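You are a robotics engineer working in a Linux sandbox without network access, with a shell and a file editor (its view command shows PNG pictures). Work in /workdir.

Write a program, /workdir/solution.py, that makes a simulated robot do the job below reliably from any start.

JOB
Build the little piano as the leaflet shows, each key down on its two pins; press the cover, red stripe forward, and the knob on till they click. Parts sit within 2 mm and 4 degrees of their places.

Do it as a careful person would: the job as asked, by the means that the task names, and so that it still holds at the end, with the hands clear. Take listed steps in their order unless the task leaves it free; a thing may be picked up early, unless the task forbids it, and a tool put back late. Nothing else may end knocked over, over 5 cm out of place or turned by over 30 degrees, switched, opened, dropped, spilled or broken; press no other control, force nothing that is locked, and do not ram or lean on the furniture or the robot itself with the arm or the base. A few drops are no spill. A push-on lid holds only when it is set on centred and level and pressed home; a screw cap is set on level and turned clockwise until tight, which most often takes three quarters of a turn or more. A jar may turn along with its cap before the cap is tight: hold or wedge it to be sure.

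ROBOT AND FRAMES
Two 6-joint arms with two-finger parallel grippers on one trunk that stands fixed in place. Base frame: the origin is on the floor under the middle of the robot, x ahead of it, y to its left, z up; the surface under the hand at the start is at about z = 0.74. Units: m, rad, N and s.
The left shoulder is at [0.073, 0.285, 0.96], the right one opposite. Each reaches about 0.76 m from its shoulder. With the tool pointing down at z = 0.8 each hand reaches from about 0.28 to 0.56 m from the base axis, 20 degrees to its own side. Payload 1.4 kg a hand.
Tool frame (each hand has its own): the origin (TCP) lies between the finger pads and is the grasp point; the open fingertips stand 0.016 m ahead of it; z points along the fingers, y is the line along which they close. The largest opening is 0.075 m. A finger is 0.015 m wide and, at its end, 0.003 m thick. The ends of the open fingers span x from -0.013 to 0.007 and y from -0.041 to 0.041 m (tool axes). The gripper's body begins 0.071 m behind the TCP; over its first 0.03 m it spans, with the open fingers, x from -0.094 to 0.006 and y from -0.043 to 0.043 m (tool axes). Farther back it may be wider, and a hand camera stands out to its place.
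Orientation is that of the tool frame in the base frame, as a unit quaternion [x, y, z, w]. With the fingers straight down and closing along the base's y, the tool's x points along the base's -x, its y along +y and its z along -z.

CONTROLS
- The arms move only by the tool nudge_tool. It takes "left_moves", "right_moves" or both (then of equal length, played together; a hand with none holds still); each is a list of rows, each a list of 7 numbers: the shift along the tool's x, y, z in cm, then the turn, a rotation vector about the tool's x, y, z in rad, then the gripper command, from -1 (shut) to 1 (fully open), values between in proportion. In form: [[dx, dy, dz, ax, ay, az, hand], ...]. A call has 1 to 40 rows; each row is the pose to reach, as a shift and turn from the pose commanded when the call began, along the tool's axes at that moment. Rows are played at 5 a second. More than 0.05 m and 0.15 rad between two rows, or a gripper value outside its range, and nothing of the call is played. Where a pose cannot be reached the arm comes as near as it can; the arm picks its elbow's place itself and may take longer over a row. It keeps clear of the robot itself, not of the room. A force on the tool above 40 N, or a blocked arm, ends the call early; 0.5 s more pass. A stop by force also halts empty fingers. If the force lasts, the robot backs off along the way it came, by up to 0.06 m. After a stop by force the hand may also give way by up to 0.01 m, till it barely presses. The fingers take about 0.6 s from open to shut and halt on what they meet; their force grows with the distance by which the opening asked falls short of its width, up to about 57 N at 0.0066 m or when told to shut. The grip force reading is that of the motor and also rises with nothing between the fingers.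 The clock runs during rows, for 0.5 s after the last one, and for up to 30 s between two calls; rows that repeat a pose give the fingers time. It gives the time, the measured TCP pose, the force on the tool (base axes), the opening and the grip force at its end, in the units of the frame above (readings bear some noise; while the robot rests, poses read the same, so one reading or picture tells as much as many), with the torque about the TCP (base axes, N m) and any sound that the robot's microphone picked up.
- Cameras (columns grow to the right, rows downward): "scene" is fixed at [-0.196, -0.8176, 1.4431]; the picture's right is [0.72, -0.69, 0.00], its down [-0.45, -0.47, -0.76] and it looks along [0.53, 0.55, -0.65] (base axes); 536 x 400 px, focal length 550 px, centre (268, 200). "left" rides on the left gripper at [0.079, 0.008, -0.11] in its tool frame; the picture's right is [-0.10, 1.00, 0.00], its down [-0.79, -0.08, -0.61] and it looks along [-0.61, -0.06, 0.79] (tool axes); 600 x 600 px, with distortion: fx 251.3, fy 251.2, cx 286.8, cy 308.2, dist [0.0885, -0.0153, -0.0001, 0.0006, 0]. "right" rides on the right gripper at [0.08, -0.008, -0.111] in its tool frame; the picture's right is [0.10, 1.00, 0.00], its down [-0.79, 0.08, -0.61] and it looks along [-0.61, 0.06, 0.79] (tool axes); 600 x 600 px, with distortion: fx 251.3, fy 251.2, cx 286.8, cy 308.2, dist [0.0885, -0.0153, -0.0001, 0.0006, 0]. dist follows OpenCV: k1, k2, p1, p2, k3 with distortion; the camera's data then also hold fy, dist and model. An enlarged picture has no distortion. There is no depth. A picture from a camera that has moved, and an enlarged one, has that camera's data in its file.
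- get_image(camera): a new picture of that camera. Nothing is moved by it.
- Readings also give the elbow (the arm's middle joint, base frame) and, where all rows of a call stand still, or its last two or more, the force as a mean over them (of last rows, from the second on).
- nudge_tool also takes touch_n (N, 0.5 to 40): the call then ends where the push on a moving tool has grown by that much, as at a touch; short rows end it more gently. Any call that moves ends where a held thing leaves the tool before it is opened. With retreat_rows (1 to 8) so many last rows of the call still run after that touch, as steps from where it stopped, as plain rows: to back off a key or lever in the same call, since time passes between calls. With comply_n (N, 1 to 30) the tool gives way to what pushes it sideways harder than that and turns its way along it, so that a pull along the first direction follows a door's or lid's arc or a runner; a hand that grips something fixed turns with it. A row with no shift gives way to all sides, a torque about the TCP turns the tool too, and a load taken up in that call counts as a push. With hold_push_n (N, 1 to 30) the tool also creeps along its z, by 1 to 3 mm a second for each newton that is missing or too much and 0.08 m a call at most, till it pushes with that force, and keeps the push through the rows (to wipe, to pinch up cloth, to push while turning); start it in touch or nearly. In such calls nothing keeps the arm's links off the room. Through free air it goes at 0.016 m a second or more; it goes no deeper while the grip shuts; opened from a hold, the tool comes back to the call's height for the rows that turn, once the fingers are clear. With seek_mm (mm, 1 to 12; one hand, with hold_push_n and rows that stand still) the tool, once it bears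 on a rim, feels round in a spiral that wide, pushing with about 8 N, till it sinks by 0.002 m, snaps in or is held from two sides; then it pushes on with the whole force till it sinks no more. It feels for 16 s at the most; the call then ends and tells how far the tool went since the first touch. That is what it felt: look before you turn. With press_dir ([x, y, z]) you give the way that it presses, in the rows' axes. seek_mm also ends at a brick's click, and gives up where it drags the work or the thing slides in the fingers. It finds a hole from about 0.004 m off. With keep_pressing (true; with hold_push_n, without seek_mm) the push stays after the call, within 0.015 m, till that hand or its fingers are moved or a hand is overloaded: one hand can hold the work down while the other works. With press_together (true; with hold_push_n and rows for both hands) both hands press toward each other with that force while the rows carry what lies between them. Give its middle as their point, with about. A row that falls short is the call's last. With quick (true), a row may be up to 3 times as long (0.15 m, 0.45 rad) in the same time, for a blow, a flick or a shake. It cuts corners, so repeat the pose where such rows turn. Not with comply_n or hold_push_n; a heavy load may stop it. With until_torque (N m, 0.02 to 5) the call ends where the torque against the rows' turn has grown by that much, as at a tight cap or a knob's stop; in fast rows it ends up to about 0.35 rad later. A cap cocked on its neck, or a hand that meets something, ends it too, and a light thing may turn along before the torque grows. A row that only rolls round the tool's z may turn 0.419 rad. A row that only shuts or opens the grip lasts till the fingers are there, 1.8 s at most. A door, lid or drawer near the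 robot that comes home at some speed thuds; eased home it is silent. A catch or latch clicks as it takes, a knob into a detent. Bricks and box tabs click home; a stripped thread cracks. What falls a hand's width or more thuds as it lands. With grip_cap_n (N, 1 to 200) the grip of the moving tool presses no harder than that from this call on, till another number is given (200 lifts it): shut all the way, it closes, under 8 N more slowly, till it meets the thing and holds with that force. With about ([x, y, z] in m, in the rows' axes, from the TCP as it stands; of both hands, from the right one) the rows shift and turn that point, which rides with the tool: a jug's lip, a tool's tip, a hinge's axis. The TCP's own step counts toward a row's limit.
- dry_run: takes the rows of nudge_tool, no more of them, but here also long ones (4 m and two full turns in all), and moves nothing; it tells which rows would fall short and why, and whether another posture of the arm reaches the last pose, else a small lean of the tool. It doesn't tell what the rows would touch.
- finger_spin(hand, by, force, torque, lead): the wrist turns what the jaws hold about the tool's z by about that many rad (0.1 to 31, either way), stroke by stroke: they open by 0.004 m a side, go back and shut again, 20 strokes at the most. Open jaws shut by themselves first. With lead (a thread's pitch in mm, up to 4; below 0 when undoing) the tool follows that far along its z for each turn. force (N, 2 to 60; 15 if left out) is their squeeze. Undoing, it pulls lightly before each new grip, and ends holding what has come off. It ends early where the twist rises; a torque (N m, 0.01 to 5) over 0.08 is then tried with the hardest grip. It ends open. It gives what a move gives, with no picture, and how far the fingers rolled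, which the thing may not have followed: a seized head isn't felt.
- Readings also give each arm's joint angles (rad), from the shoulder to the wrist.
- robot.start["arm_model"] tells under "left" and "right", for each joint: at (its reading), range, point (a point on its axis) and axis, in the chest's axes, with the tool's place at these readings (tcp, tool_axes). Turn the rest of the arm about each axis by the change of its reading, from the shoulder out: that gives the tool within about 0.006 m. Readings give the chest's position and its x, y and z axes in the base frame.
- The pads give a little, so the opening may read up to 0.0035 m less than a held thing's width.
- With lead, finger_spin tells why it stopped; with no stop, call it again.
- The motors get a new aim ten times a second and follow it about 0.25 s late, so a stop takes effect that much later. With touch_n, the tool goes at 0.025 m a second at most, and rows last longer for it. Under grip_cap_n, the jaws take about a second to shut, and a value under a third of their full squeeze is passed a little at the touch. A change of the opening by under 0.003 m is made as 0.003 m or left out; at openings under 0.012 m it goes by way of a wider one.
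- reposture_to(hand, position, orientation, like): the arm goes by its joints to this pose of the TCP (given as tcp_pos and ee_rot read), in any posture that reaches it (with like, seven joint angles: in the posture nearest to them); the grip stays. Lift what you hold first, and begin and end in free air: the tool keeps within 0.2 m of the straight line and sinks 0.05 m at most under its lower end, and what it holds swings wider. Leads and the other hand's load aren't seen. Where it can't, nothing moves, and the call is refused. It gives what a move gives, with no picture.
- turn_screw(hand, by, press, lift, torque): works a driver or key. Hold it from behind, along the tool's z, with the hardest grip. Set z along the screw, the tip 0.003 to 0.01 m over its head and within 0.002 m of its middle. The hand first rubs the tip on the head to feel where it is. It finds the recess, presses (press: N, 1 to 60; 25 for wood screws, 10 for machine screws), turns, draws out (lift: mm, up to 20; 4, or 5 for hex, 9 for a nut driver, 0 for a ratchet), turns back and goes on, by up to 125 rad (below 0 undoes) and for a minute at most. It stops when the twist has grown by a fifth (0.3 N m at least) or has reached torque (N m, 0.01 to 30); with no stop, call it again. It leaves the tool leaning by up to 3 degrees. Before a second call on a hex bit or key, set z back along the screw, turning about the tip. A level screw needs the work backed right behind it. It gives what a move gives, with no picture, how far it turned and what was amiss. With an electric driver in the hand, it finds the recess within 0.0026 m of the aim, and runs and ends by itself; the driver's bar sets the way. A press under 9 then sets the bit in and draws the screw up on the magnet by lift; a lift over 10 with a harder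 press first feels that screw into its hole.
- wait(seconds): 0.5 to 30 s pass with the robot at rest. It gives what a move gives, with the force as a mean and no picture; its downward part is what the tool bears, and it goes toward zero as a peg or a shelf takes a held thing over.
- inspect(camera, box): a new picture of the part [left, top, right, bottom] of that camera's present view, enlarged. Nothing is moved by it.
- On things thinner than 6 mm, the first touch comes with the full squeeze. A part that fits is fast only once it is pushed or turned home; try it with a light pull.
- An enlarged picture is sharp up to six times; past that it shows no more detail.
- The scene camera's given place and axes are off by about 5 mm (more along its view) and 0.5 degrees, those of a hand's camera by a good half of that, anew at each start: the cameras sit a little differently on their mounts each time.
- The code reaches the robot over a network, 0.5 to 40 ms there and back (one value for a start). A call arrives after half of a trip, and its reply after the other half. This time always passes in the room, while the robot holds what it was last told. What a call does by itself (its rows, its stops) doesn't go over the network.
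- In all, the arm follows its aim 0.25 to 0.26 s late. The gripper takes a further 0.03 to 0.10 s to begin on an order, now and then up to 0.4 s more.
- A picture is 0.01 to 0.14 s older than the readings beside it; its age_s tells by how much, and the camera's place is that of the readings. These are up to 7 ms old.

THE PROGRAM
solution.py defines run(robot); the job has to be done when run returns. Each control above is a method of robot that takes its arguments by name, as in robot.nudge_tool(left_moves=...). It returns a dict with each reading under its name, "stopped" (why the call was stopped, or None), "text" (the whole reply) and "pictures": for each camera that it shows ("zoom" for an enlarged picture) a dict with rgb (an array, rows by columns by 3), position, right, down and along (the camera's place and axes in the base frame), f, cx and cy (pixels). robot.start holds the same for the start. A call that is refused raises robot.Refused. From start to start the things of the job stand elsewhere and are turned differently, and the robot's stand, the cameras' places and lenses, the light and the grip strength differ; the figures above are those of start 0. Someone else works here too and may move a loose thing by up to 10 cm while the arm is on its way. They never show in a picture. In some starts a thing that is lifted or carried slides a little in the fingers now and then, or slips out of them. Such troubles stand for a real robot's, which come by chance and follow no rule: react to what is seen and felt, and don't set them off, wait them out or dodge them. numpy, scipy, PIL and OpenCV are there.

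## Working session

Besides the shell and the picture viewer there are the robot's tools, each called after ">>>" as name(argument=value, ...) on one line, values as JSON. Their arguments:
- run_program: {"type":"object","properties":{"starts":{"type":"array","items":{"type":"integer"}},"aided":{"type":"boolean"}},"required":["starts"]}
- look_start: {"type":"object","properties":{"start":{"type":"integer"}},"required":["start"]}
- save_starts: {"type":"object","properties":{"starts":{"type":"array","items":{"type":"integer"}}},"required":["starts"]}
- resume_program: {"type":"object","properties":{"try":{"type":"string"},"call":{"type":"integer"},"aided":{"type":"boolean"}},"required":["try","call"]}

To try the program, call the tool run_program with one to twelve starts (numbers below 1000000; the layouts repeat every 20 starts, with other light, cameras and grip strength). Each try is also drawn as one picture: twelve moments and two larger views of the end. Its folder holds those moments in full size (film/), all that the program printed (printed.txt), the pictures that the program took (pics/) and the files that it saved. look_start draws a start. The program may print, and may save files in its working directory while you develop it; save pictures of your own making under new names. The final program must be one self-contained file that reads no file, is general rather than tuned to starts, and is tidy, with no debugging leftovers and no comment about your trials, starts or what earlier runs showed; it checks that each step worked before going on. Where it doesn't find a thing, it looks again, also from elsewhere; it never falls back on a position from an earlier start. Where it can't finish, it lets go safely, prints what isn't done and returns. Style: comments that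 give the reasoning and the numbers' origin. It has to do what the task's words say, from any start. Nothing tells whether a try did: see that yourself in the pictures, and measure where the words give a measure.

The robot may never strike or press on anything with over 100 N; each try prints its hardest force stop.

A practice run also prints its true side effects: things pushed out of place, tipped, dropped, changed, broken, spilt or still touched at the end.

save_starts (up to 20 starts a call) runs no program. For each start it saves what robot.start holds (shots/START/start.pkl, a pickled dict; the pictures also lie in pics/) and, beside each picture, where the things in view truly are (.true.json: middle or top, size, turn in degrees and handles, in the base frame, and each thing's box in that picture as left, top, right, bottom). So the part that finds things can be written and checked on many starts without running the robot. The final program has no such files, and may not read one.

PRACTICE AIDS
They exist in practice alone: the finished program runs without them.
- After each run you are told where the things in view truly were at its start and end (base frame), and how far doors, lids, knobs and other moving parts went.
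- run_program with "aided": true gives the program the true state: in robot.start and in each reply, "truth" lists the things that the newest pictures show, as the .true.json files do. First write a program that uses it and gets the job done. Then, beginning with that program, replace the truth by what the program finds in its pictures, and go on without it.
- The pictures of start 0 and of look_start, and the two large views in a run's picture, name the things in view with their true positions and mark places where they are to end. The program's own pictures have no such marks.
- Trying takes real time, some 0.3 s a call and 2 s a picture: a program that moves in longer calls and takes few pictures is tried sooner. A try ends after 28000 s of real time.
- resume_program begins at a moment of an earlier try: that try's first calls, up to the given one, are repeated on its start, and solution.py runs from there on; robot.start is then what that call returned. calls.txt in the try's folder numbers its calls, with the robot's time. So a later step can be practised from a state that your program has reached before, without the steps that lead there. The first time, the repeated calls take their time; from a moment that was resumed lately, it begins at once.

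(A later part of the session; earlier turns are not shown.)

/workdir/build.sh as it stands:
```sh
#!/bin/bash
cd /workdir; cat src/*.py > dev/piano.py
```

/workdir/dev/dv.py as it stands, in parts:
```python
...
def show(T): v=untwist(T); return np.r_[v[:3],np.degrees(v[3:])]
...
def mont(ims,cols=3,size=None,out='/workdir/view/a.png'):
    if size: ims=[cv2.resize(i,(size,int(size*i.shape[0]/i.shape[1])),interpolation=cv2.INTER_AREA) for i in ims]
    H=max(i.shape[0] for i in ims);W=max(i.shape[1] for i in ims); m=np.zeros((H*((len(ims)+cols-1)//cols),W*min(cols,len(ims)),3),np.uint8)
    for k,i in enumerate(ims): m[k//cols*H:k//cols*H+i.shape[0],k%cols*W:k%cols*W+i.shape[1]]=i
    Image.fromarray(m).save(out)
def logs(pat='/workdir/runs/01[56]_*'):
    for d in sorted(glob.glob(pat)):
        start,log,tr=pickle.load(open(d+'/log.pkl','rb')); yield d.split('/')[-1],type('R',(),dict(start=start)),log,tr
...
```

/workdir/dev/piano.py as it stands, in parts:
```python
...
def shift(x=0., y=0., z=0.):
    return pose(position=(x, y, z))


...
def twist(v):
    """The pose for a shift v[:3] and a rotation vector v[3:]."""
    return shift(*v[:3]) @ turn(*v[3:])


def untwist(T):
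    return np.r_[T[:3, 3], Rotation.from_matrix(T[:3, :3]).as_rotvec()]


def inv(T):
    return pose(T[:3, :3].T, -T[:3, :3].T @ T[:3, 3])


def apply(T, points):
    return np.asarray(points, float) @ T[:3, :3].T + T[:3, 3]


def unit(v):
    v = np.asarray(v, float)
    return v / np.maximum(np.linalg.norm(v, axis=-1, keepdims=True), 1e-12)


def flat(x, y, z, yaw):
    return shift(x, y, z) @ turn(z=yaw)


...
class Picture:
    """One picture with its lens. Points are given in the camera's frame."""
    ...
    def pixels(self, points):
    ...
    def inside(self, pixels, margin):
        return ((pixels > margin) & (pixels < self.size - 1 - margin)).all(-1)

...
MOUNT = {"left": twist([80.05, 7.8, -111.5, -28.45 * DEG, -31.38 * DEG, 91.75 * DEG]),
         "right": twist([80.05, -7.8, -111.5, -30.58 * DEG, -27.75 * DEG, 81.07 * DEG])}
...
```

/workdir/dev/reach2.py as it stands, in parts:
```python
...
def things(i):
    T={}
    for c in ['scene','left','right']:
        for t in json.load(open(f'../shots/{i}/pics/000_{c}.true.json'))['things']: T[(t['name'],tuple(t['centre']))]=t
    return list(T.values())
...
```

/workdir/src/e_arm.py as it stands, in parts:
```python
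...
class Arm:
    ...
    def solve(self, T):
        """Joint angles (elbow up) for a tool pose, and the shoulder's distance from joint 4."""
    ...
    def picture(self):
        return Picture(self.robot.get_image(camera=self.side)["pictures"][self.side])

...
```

View /workdir/view/a.png

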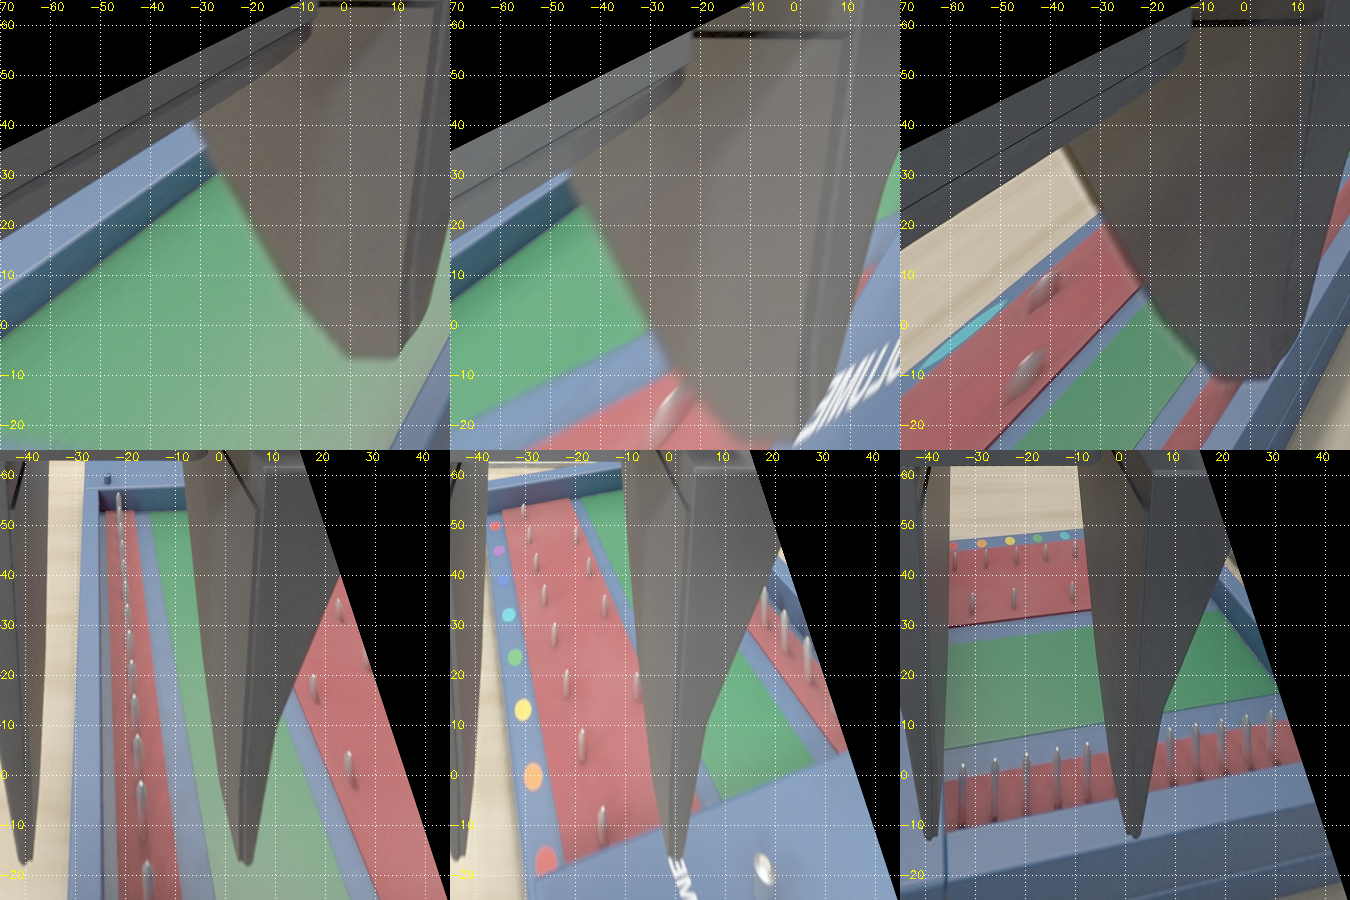

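```bash
cd /workdir/src; cat > c_fit.py <<'EOF'
# ----------------------------------------------------------------------------------------
# Finding the pose of a known shape from its edges
# ----------------------------------------------------------------------------------------

# The things' usual colours in the hand cameras. Only the steps between them are looked for,
# so the light may differ. FLOOR is whatever a thing lies on, and is read from the picture.
COLOURS = np.array([
    (0, 0, 0), (52, 78, 125), (140, 42, 46), (52, 115, 62), (215, 213, 205), (36, 34, 33),
    (205, 105, 45), (200, 62, 62), (40, 40, 40), (120, 120, 120),
    (200, 48, 48), (235, 130, 45), (232, 198, 45), (72, 160, 72), (55, 165, 190), (52, 78, 175),
    (130, 62, 165)], float)
FLOOR, BLUE, FELT, BOARD, WHITE, BLACK, ORANGE, STRIPE, GRIPPER, STEEL, NOTE = range(11)
SIDE_SHADE = 0.6            # upright faces get about this share of the light
# Brightness and two colour differences; brightness counts half, since shadows change it too.
OPPONENT = np.array([[0.29, 0.29, 0.29], [0.71, -0.71, 0], [0.41, 0.41, -0.82]]).T


def tone(rgb):
    return np.log(rgb + 12) @ OPPONENT


def box(x0, x1, y0, y1, z0, z1):
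    return np.array([(x, y, z) for x in (x0, x1) for y in (y0, y1) for z in (z0, z1)], float)


def drum(x, y, radius, z0, z1, sides=12):
    """An upright prism whose sides touch the circle."""
    angles, r = np.arange(sides) * 2 * math.pi / sides, radius / math.cos(math.pi / sides)
    return np.array([(x + r * math.cos(a), y + r * math.sin(a), z) for a in angles for z in (z0, z1)])


class Shape:
    """A thing made of convex solids, with points spread along their edges."""

    def __init__(self, step):
        self.step, self.solids, self.edges = step, [], np.zeros((0, 10))

    def add(self, corners, colour, rounded=0., edges="all"):
        """Adds the hull of corners, grown by rounded. edges: "all", "top" or "none"."""
        hull = ConvexHull(corners)
        normals = [hull.equations[:, :3]]
        top = corners[:, 2].max() - 1e-6
        rows = [self.edges]
        for i, neighbours in enumerate(hull.neighbors):
            for k, j in enumerate(neighbours):
                n1, n2 = hull.equations[i, :3], hull.equations[j, :3]
                if j < i or n1 @ n2 > 0.9999:
                    continue
                a, b = corners[np.delete(hull.simplices[i], k)]
                if rounded:
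                    normals.append([unit(n1 + n2)])
                if edges == "all" or edges == "top" and min(a[2], b[2]) > top:
                    count = max(1, round(np.linalg.norm(b - a) / self.step))
                    rows.append([[*(a + (b - a) * t), *unit(b - a), *unit(n1 + n2), rounded]
                                 for t in (np.arange(count) + 0.5) / count])
        normals = np.unique(np.vstack(normals).round(6), axis=0)
        paints = 2 * colour + ((normals[:, 2] < 0.5) & (not rounded) & (edges == "all"))
        reach = (corners @ normals.T).max(0) + rounded
        self.solids.append((corners + rounded * np.sign(corners - corners.mean(0)), normals, reach, paints))
        self.edges = np.vstack(rows)
        return self

    @property
    def corners(self):
        return np.vstack([solid[0] for solid in self.solids])


def cast(scene, points):
    """Depth and paint of what the camera sees towards each point; scene: (shape, pose) pairs."""
    rays = points / points[:, 2:]
    u, v = rays[:, 0].copy(), rays[:, 1].copy()
    depth, paint = np.full(len(rays), 1e9), np.full(len(rays), 2 * FLOOR)
    for shape, T in scene:
        eye = inv(T)[:3, 3]
        for corners, normals, reach, paints in shape.solids:
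            c = apply(T, corners)
            if c[:, 2].max() < 1:
                continue
            i = np.arange(len(rays))
            if c[:, 2].min() > 1:
                c = c[:, :2] / c[:, 2:]
                low, high = c.min(0), c.max(0)
                i = i[(u > low[0]) & (u < high[0]) & (v > low[1]) & (v < high[1])]
                if not len(i):
                    continue
            slope = rays[i] @ (T[:3, :3] @ normals.T) + 1e-12
            t = (reach - normals @ eye) / slope
            entries = np.where(slope < 0, t, -1e9)
            entry = entries.max(1)
            hit = (entry < np.where(slope > 0, t, 1e9).min(1)) & (entry > 0) & (entry < depth[i])
            depth[i[hit]], paint[i[hit]] = entry[hit], paints[entries[hit].argmax(1)]
    return depth, paint


class EdgeMatch:
    """Where the edges that a body should show lie in one picture.

    body is a list of (shape, pose in the body) and T its pose in the camera; others are the
    things around it. Each edge is looked for up to reach pixels to either side.
    """

    def __init__(self, picture, body, T, others, reach):
        placed = [(shape, T @ P) for shape, P in body]
        X, along, out, radius = (np.vstack(column) for column in zip(*[
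            (apply(P, s.edges[:, :3]), s.edges[:, 3:6] @ P[:3, :3].T, s.edges[:, 6:9] @ P[:3, :3].T,
             s.edges[:, 9:]) for s, P in placed]))
        across = unit(np.cross(along, X))
        across *= np.where((across * out).sum(1) < 0, -1, 1)[:, None]
        X = X + radius * across             # the outline of a rounded edge
        i = np.flatnonzero((X[:, 2] > 25) & picture.inside(picture.pixels(X), 8))

        # An edge counts if nothing hides it and each of its sides shows one paint for 3 pixels.
        pixel = X[i, 2:] / picture.focal[0]
        near, far = np.maximum(1.2 * pixel, 0.4) * across[i], np.maximum(3 * pixel, 0.8) * across[i]
        depth, paint = cast(placed + others, np.vstack([X[i] + d for d in (0, -near, near, -far, far)]))
        paint = paint.reshape(5, -1)
        clean = ((depth[:len(i)] > X[i, 2] - 1.5 - 2 * radius[i, 0]) & (paint[1] != paint[2])
                 & (paint[1] == paint[3]) & (paint[2] == paint[4]))
        i, inner, outer = i[clean], paint[1, clean], paint[2, clean]
        self.expected, self.index = 0, i[:0]
        self.rows, self.offsets, self.points = np.zeros((0, 6)), np.zeros(0), np.zeros((0, 3))
        if len(i) < 3:
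            return
        X, along, across = X[i], along[i], across[i]
        at = picture.pixels(X)
        tangent = picture.pixels(X + along) - at
        normal = unit(tangent[:, ::-1] * [-1, 1])
        gain = ((picture.pixels(X + 0.2 * across) - at) * normal).sum(1) / 0.2      # pixels per mm
        normal, gain = normal * np.sign(gain)[:, None], np.abs(gain)
        tangent = unit(tangent) * np.clip(0.4 * np.linalg.norm(tangent, axis=1), 0.5, 2)[:, None]
        steps = np.arange(-int(reach) - 5., int(reach) + 6)
        line = at[:, None] + normal[:, None] * steps[:, None]
        profile = sum(picture.colours(line + k * tangent[:, None]) for k in (-2, -1, 0, 1, 2)) / 5

        colours = COLOURS.copy()
        if (outer == 2 * FLOOR).any():
            colours[FLOOR] = np.median(profile[outer == 2 * FLOOR, -1], axis=0)
        tones = tone(np.stack([colours, SIDE_SHADE * colours], 1).reshape(-1, 3))
        wanted = tones[inner] - tones[outer]
        contrast = np.linalg.norm(wanted, axis=1)

        t = tone(profile)
        seen = (t[:, :-4] + t[:, 1:-3] - t[:, 3:-1] - t[:, 4:]) / 2
        strength = (seen * unit(wanted)[:, None]).sum(2)
        peak = (strength[:, 3:-3] >= strength[:, 2:-4]) & (strength[:, 3:-3] >= strength[:, 4:-2])
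        likeness = np.maximum(strength / (np.linalg.norm(seen, axis=2) + 1e-6), 0)
        merit = (np.minimum(strength / (0.5 * contrast[:, None] + 1e-6), 1) * likeness ** 2)[:, 3:-3] * peak
        best = (merit * (1 - 0.4 * (steps[5:-5] / (reach + 1)) ** 2)).argmax(1)
        n = np.arange(len(i))
        usable = contrast > 0.3
        found = usable & (merit[n, best] > 0.3)

        # To a fraction of a pixel: the middle of the slope between the two colours.
        window = profile[n[:, None], best[:, None] + np.arange(2, 9)]
        level = (window * (window[:, :2].sum(1) - window[:, -2:].sum(1))[:, None]).sum(2)
        slope = np.maximum(level[:, :-1] - level[:, 1:], 0) ** 2
        offsets = steps[5:-5][best] + slope @ np.arange(-2.5, 3) / (slope.sum(1) + 1e-9)

        points, across = apply(inv(T), X), across @ T[:3, :3]
        self.rows = (gain[:, None] * np.hstack([across, np.cross(points, across)]))[found]
        self.offsets, self.points, self.index = offsets[found], points[found], i[found]
        self.expected, self.at, self.normal, self.found = usable.sum(), at[usable], normal[usable], found[usable]


class Fit:
    """The pose in the camera at which a body's edges fit the pictures best.

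    guess is where it is thought to be; spread tells how well (mm along and rad about the body's
    axes, at the point pivot). The search narrows by the steps of reaches; the enlarged
    pictures, which follow the whole one, join in at the last two.
    """

    def __init__(self, pictures, body, guess, spread, others, reaches, pivot=(0, 0, 0), start=None):
        centre = shift(*pivot)
        body = [(shape, inv(centre) @ P) for shape, P in body]
        prior = np.diag(1 / np.array(spread, float) ** 2)
        guess = guess @ centre
        T = guess if start is None else start @ centre
        for stage, reach in enumerate(reaches):
            shown = pictures if stage >= len(reaches) - 2 else pictures[:1]
            self.matches = [EdgeMatch(p, body, T, others, reach * math.sqrt(p.focal[0] / pictures[0].focal[0]))
                            for p in shown]
            rows = np.vstack([m.rows for m in self.matches])
            offsets = np.concatenate([m.offsets for m in self.matches])
            pull, move = prior @ untwist(inv(T) @ guess), np.zeros(6)
            # Errors along an edge go together, so that a point is worth about one pixel.
            for scale in np.geomspace(reach, max(0.45, reach / 6), 6):
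                weights = 1 / (1 + ((offsets - rows @ move) / scale) ** 2) ** 2 / max(1., reach / 3) ** 2
                information = rows.T @ (rows * weights[:, None]) + prior
                move = np.linalg.solve(information, rows.T @ (weights * offsets) + pull)
            T = T @ twist(move)
        self.pose, self.covariance = T @ inv(centre), np.linalg.inv(information)
        self.hits = int((np.abs(offsets - rows @ move) < 1).sum())
        self.expected = sum(m.expected for m in self.matches)
        self.score = self.hits / (self.expected + 10)


EOF
cat > d_things.py <<'EOF'
# ----------------------------------------------------------------------------------------
# The things. Their measures were taken from close-ups with the hand cameras.
# ----------------------------------------------------------------------------------------

TABLE = 740.
TRAY = TABLE + 4


def bed_shape(x0=-139.8, x1=-95., x2=95., x3=107.8, y0=-90.8, y1=92., wall=80., top=35., floor=14.,
              felt=15.3, f0=-76., f1=-18., r0=52., r1=75., g0=-8., g1=40., gx=94., gz=14.5, fx=94.,
              dot=-83., dr=4., r=2.):
    bed = Shape(4.)
    for b in ((x0, x1, y0, y1, 0, top), (x2, x3, y0, y1, 0, top), (x0 + 9, x3 - 5, wall, y1, 0, top),
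              (x0 + 9, x3 - 5, y0, y1 - 5, 0, floor)):
        bed.add(box(*(np.array(b) + [r, -r] * 3)), BLUE, r)
    bed.add(box(-fx, fx, f0, f1, floor - 1, felt), FELT, edges="top")
    bed.add(box(-fx, fx, r0, r1, floor - 1, felt), FELT, edges="top")
    bed.add(box(-gx, gx, g0, g1, floor - 1, gz), BOARD, edges="top")
    for k in range(8):
        bed.add(drum((k - 3.5) * 23.5, dot, dr, floor - 1, floor + 0.1, 8), NOTE + k % 7, edges="top")
    return bed


def finger_shape(x0=-8., x1=2., t0=3., z1=-10., xa=-22., xb=4., t1=6., z2=-58., xc=-50., xd=6., t2=28., tz=16.):
    """The finger on the tool's +y side, with its pad at y = 0."""
    levels = [np.array([(x, y, z) for x in (far, near) for y in (0, thick)])
              for z, far, near, thick in ((tz, x0, x1, t0), (z1, xa, xb, t1), (z2, xc, xd, t2))]
    return Shape(1.).add(np.vstack(levels[:2]), GRIPPER).add(np.vstack(levels[1:]), GRIPPER)


EOF
/workdir/build.sh; cd ../dev; cat >> dv.py <<'EOF'
def draw(p,m,scale=1,gamma=1):
    im=cv2.resize((255*(p.rgb/255)**gamma).astype(np.uint8),None,fx=scale,fy=scale,interpolation=cv2.INTER_CUBIC)
    if not m.expected: return im
    off=np.full(len(m.at),9.); off[m.found]=m.offsets
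    for u,o in zip((m.at+.5)*scale-.5,off):
        cv2.circle(im,(int(u[0]*16),int(u[1]*16)),18,(0,255,0) if abs(o)<1 else (255,255,0) if o<9 else (255,0,255),-1,cv2.LINE_AA,4)
    return im
def truth_pose(t,origin=(0,0,0)):
    return flat(t['centre'][0]*1000,t['centre'][1]*1000,t['foot_top_z'][0]*1000,np.radians(t['yaw']))@shift(*origin)
EOF
cat > t4.py <<'EOF'
from dv import *
def mirror(s):
    m=Shape(s.step)
    for c,*_ in s.solids: m.add(c*[1,-1,1],GRIPPER)
    return m
def body(P,w): f=finger_shape(**P); return [(f,shift(0,w/2)),(mirror(f),shift(0,-w/2))]
P={}
ims=[]
for name,R,log,tr in list(logs())[:3]:
  for l in log:
    if l['tag']=='fingers' and l['side']=='right' and l['width'] in (75,12):
        p=Picture(l['ps'][1]); C=inv(MOUNT['right'])
        f=Fit([p],body(P,l['width']),C,[2,2,2,.005,.005,.005],[],[20,12,8,5,3],pivot=(80,0,-111))
        print(f.score,show(MOUNT['right']@f.pose)); ims.append(draw(p,f.matches[0],gamma=0.6))
mont(ims,3)
EOF
python3 t4.py
```

```text
0.35611510791366907 [ 0.08 -1.54  7.35 -0.35  0.51  0.35]
0.30755064456721914 [ 2.13 -1.85 -0.14 -0.09 -0.01  0.32]
0.4738675958188153 [-5.53  1.92 11.39 -0.72  0.66  0.37]
```

View /workdir/view/a.png

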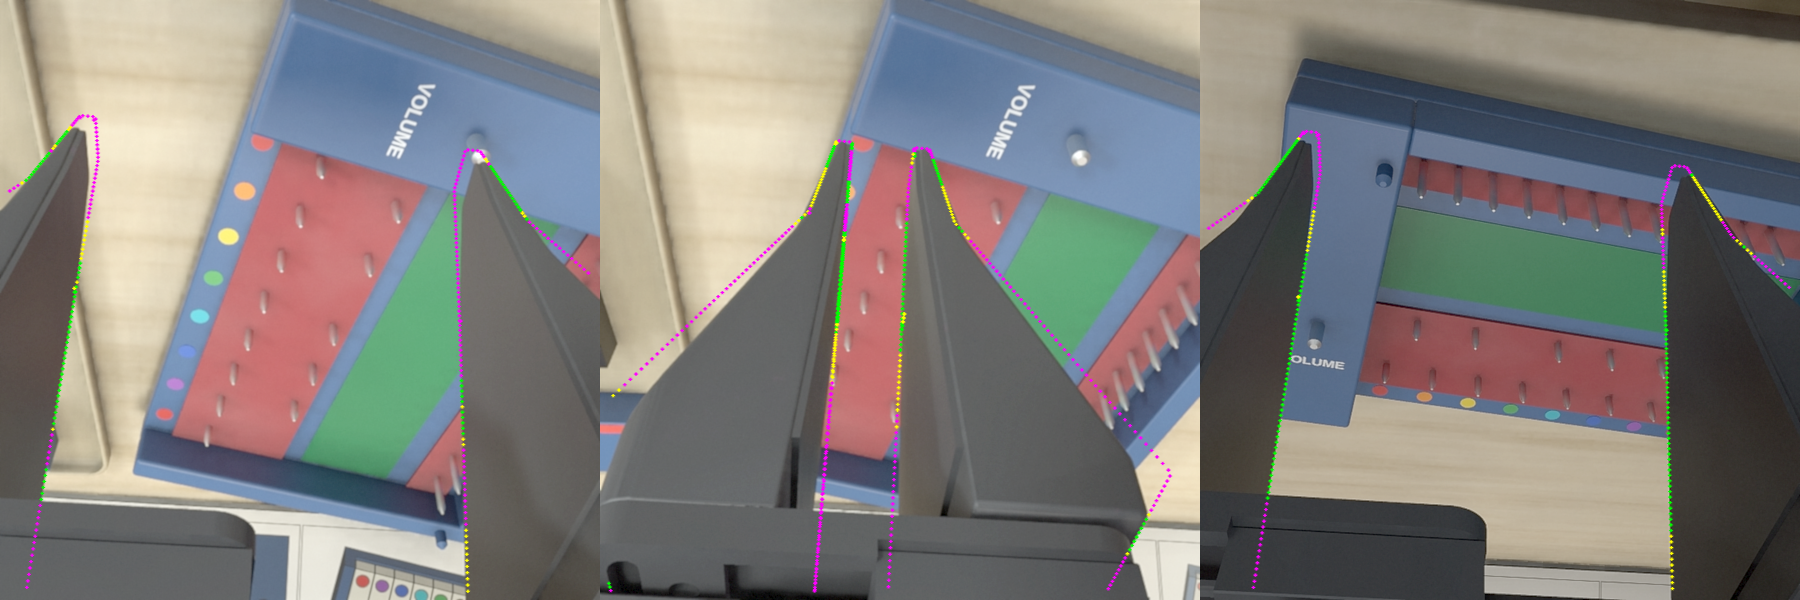

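```bash
cd /workdir/dev; cat >> dv.py <<'EOF'
from scipy.spatial import cKDTree
def edges_of(body):
    return np.vstack([np.hstack([apply(P,s.edges[:,:3]),s.edges[:,9:],np.abs(s.edges[:,3:6]@P[:3,:3].T)]) for s,P in body])
def ba(build,P,free,obs,reaches,sig=3.,verbose=True):
    """obs: dict(items=[(pic,arg)],pose,guess,spread,pivot,others(arg,T)). build(P,arg)->body"""
    P0=dict(P); P=dict(P)
    for reach in reaches:
        cache={}
        def get(arg):
            if arg not in cache:
                b=build(P,arg); E=edges_of(b); D=[]
                for k in free:
                    E2=edges_of(build({**P,k:P[k]+1e-3},arg)); d,j=cKDTree(E2).query(E); D.append(np.where(d[:,None]<0.02,(E2[j]-E)[:,:4]/1e-3,0))
                cache[arg]=b,np.stack(D,-1) if D else np.zeros((len(E),4,0))
            return cache[arg]
        data=[]
        for o in obs:
            c=shift(*o.get('pivot',(0,0,0))); A=[];B=[];r=[]; o['ms']=[]
            for p,arg in o['items']:
                b,D=get(arg); m=EdgeMatch(p,[(s,inv(c)@T) for s,T in b],o['pose']@c,o['others'](arg,o['pose']) if 'others' in o else [],reach); o['ms'].append(m)
                A.append(m.rows); r.append(m.offsets); B.append(np.einsum('ni,nik->nk',m.rows[:,:3],D[m.index,:3])+np.linalg.norm(m.rows[:,:3],axis=1)[:,None]*D[m.index,3])
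            pr=np.diag(1/np.array(o['spread'],float)**2)
            data.append([np.vstack(A),np.vstack(B),np.concatenate(r),pr,pr@untwist(inv(o['pose']@c)@o['guess']@c),np.zeros(6),c])
        dq=np.zeros(len(free))
        for scale in np.geomspace(reach,max(0.5,reach/5),5):
            H=np.eye(len(free))/sig**2; g=np.array([P0[k]-P[k] for k in free])/sig**2; back=[]
            for A,B,r,pr,pull,mv,c in data:
                w=1/(1+((r-A@mv-B@dq)/scale)**2)**2/max(1,reach/3)**2/2; I=np.linalg.inv(A.T@(A*w[:,None])+pr); K=B.T@(A*w[:,None]); u=I@(A.T@(w*r)+pull)
                H+=B.T@(B*w[:,None])-K@I@K.T; g+=B.T@(w*r)-K@u; back.append((u,I@K.T))
            dq=np.linalg.solve(H,g) if len(free) else dq
            for d,(u,V) in zip(data,back): d[5]=u-V@dq
        res=[]
        for o,(A,B,r,pr,pull,mv,c) in zip(obs,data):
            o['pose']=o['pose']@c@twist(mv)@inv(c); e=r-A@mv-B@dq; res.append(e); o['score']=(np.abs(e)<1).sum()/(sum(m.expected for m in o['ms'])+1)
        for k,x in zip(free,dq): P[k]+=x
        if verbose: print(reach,'n',sum(map(len,res)),'med',np.median(np.abs(np.concatenate(res))).round(3),'score',np.mean([o['score'] for o in obs]).round(2))
    if len(free): print(', '.join('%s=%.2f(%.2f)'%(k,P[k],s) for k,s in zip(free,np.sqrt(np.diag(np.linalg.inv(H))))))
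    return P
EOF
cat > t4.py <<'EOF'
from dv import *
Z=[16,4,-10,-40]
def build(P,w):
    out=[]
    for s in (1,-1):
        lv=[np.array([(x,s*y,P['z%d'%i]) for x in (P['f%d'%i],P['n%d'%i]) for y in (0,P['t%d'%i])]) for i in range(4)]
        f=Shape(0.7)
        for a,b in zip(lv,lv[1:]): f.add(np.vstack([a,b]),GRIPPER)
        out.append((f,shift(0,s*w/2)))
    return out
P=dict(z0=16,z1=4,z2=-10,z3=-40,f0=-8,f1=-19,f2=-26,f3=-42,n0=2,n1=3,n2=4,n3=6,t0=2,t1=4,t2=6.5,t3=18)
RAIL=Shape(50).add(box(-30,12,-70,70,-75,-50),GRIPPER,edges='none')
obs=[]
for name,R,log,tr in logs():
  for side in ('left','right'):
    its=[(Picture(l['ps'][1]),round(l['width'],1)) for l in log if l['tag']=='fingers' and l['side']==side][:3]
    C=inv(MOUNT[side]); best=None
    for dx in (-3,0,3):
      for dy in (-2,2):
        f=Fit([its[2][0]],build(P,its[2][1]),C,[2,2,2,.005,.005,.005],[(RAIL,C)],[14,8,5],pivot=(80,0,-111),start=C@shift(dx,dy))
        sc=(np.abs(f.matches[0].offsets)<3).sum()
        if best is None or sc>best[0]: best=sc,f.pose
    obs.append(dict(items=its,pose=best[1],guess=C,spread=[2,2,2,.005,.005,.005],pivot=(80,0,-111),others=lambda a,T:[(RAIL,T)],side=side))
  del log
free=[k for k in P if k not in('z0','z3','n1')]
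P=ba(build,P,free,obs,[20,14,10,8,6,5,4,3,3],sig=5)
E=np.array([np.r_[show(inv(MOUNT[o['side']])@inv(o['pose']))[:0],show(shift(-80,0,111)@MOUNT[o['side']]@o['pose']@shift(80,0,-111)),o['score']] for o in obs]); print(E,E.mean(0),E.std(0))
mont([draw(p,m,gamma=.6)[:400] for o in obs[:2] for (p,a),m in zip(o['items'],o['ms'])],3)
pickle.dump((P,[o['pose'] for o in obs]),open('fing.pkl','wb'))
EOF
time python3 t4.py
```

```text
20 n 13470 med 0.491 score 0.6
14 n 13576 med 0.381 score 0.64
10 n 13442 med 0.32 score 0.65
8 n 13305 med 0.293 score 0.66
6 n 13209 med 0.269 score 0.66
5 n 13204 med 0.255 score 0.66
4 n 12964 med 0.244 score 0.66
3 n 12823 med 0.23 score 0.66
3 n 12659 med 0.23 score 0.66
z1=7.12(0.08), z2=-11.33(0.08), f0=-7.33(0.14), f1=-16.02(0.12), f2=-28.83(0.15), f3=-40.65(4.66), n0=3.24(0.07), n2=3.34(0.08), n3=3.43(0.10), t0=2.81(0.03), t1=4.57(0.03), t2=7.71(0.03), t3=19.68(0.05)
[[-3.24 -3.06  0.51  0.16  0.02 -0.07  0.69]
 [ 1.46  1.22 -1.42 -0.11  0.04 -0.22  0.75]
 [ 2.87 -3.22 -0.07  0.34 -0.2  -0.07  0.7 ]
 [ 1.05 -2.12 -0.89 -0.03 -0.11 -0.15  0.57]
 [ 1.34 -2.39  0.65 -0.13  0.03  0.11  0.7 ]
 [-4.73  2.68  3.45  0.12  0.06  0.36  0.8 ]
 [ 7.68 -0.86 -2.99 -0.05  0.3   0.08  0.49]
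 [ 1.3   0.31  1.81 -0.06 -0.08 -0.35  0.45]
 [ 8.12  3.08 -2.8  -0.11  0.25 -0.01  0.62]
 [-0.32 -1.21  0.62 -0.02  0.29 -0.35  0.73]
 [ 5.68  1.81  0.32 -0.03  0.18  0.13  0.85]
 [ 1.9   4.59  1.13  0.12  0.22 -0.08  0.68]
 [ 1.71 -1.45  1.3   0.41 -0.04  0.05  0.77]
 [ 2.99  2.96 -1.26 -0.08  0.27 -0.    0.62]
 [ 4.76 -0.54 -3.82 -0.16  0.12 -0.01  0.64]
 [ 4.54  3.49 -4.71 -0.43  0.03  0.14  0.48]] [ 2.32  0.33 -0.51 -0.    0.09 -0.03  0.66] [3.33 2.45 2.14 0.19 0.15 0.18 0.11]
real	0m41.181s
user	0m40.319s
sys	0m0.538s
```

View /workdir/view/a.png

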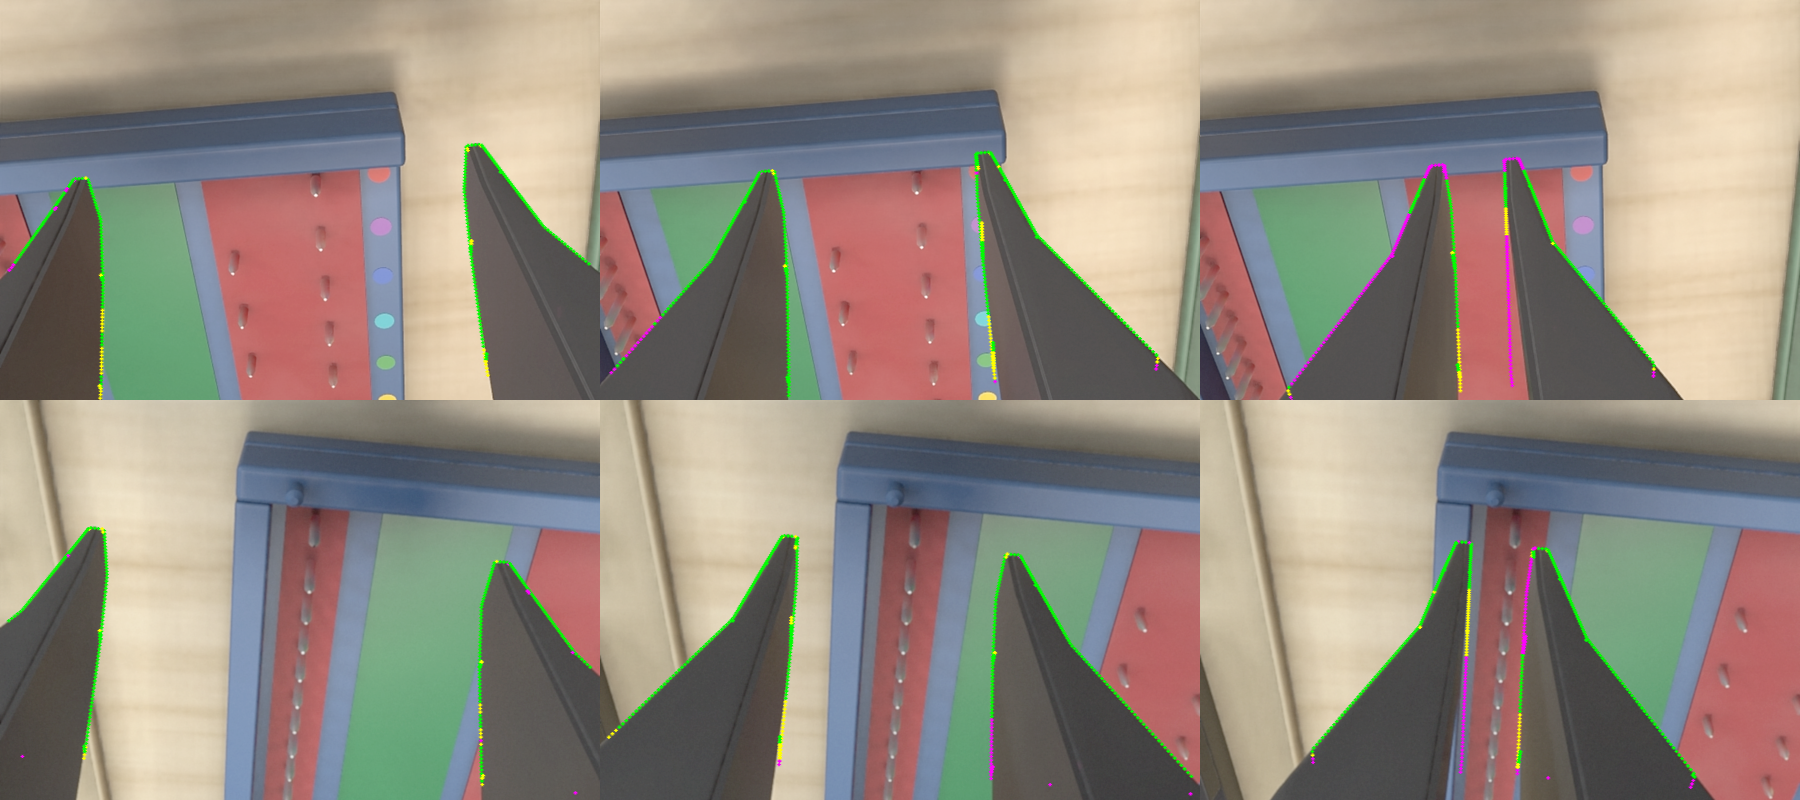

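```bash
cd /workdir; python3 - <<'EOF'
p='src/c_fit.py'; s=open(p).read()
a=s.index("        colours = COLOURS.copy()"); b=s.index("        t = tone(profile)")
s=s[:a]+'''        tones = tone(np.stack([COLOURS, SIDE_SHADE * COLOURS], 1).reshape(-1, 3))
        wanted = tones[inner] - tones[outer]
        on_floor = outer == 2 * FLOOR
        if on_floor.any():
            floor = tone(profile[on_floor, -2:].mean(1))
            local, usual = tones[inner[on_floor]] - floor, tones[inner[on_floor]] - np.median(floor, axis=0)
            wanted[on_floor] = np.where(np.linalg.norm(local, axis=1, keepdims=True) > 0.3, local, usual)
        contrast = np.linalg.norm(wanted, axis=1)

'''+s[b:]
open(p,'w').write(s)
p='dev/t4.py'; s=open(p).read()
s=s.replace("for y in (0,P['t%d'%i])]","for y in (P['i%d'%i]*(x==P['f%d'%i])*0+P['i%d'%i],P['t%d'%i])]")
s=s.replace("P=dict(z0=16,z1=4,z2=-10,z3=-40,f0=-8,f1=-19,f2=-26,f3=-42,n0=2,n1=3,n2=4,n3=6,t0=2,t1=4,t2=6.5,t3=18)","P=dict(z0=16,z1=7.1,z2=-11.3,z3=-40,f0=-4.6,f1=-13.3,f2=-26,f3=-45,n0=6,n1=6,n2=6,n3=6,t0=2.8,t1=4.6,t2=7.7,t3=19.7,i0=0,i1=0.01,i2=0.03,i3=0.1)")
s=s.replace("('z0','z3','n1')","('z0','z3','n0','n1','n2','n3')").replace("for dx in (-3,0,3):","for dx in (-5,0,5):").replace("box(-30,12,-70,70,-75,-50)","box(-90,12,-70,70,-75,-54)").replace("[2,2,2,","[3,3,3,").replace("[20,14,10,8,6,5,4,3,3]","[14,10,8,6,5,4,3,3]")
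open(p,'w').write(s)
EOF
./build.sh; cd dev; python3 t4.py | tail -20; cat > t5.py <<'EOF'
from dv import *
import os
ims=[]
for f in sorted(glob.glob('../runs/006_start9/pics/*zoom.png'))[16:]:
    im=np.array(Image.open(f).convert('RGB')); cv2.putText(im,os.path.basename(f)[:3],(5,50),0,2,(255,255,0),3); ims.append(im)
mont(ims,7,230)
EOF
python3 t5.py
```

```text
4 n 18496 med 0.306 score 0.83
3 n 18528 med 0.294 score 0.83
3 n 18397 med 0.292 score 0.83
z1=8.72(0.07), z2=-10.81(0.06), f0=-4.35(0.15), f1=-11.70(0.10), f2=-28.32(0.09), f3=-49.61(0.69), t0=2.82(0.03), t1=4.20(0.02), t2=7.64(0.02), t3=19.80(0.03), i0=0.05(0.01), i1=-0.06(0.01), i2=0.61(0.01), i3=2.02(0.03)
[[-6.15 -3.16  0.71  0.13  0.05 -0.1   0.88]
 [-1.35  1.44 -1.23 -0.08  0.02 -0.14  0.78]
 [ 0.06 -3.4   0.17  0.29 -0.23 -0.12  0.86]
 [-1.91 -2.01 -0.68 -0.   -0.07 -0.13  0.83]
 [-1.47 -2.79  0.98 -0.21  0.   -0.01  0.86]
 [-7.59  3.2   3.74  0.23  0.06  0.55  0.88]
 [ 5.12 -1.29 -2.52 -0.16  0.15 -0.02  0.74]
 [-1.56  0.26  1.88 -0.06 -0.04 -0.41  0.75]
 [ 5.3   3.07 -2.59 -0.1   0.23 -0.02  0.85]
 [-3.13 -1.05  0.85  0.01  0.27 -0.3   0.83]
 [ 2.94  1.63  0.59 -0.06  0.13  0.07  0.87]
 [-0.95  4.7   1.38  0.15  0.21 -0.05  0.8 ]
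 [-1.05 -1.68  1.55  0.37 -0.09 -0.04  0.83]
 [ 0.21  2.92 -1.04 -0.08  0.24 -0.02  0.86]
 [ 1.81 -0.43 -3.73 -0.14  0.18  0.04  0.79]
 [ 1.5   3.48 -4.55 -0.44  0.12  0.13  0.83]] [-0.51  0.31 -0.28 -0.01  0.08 -0.04  0.83] [3.37 2.56 2.15 0.2  0.14 0.2  0.04]
```

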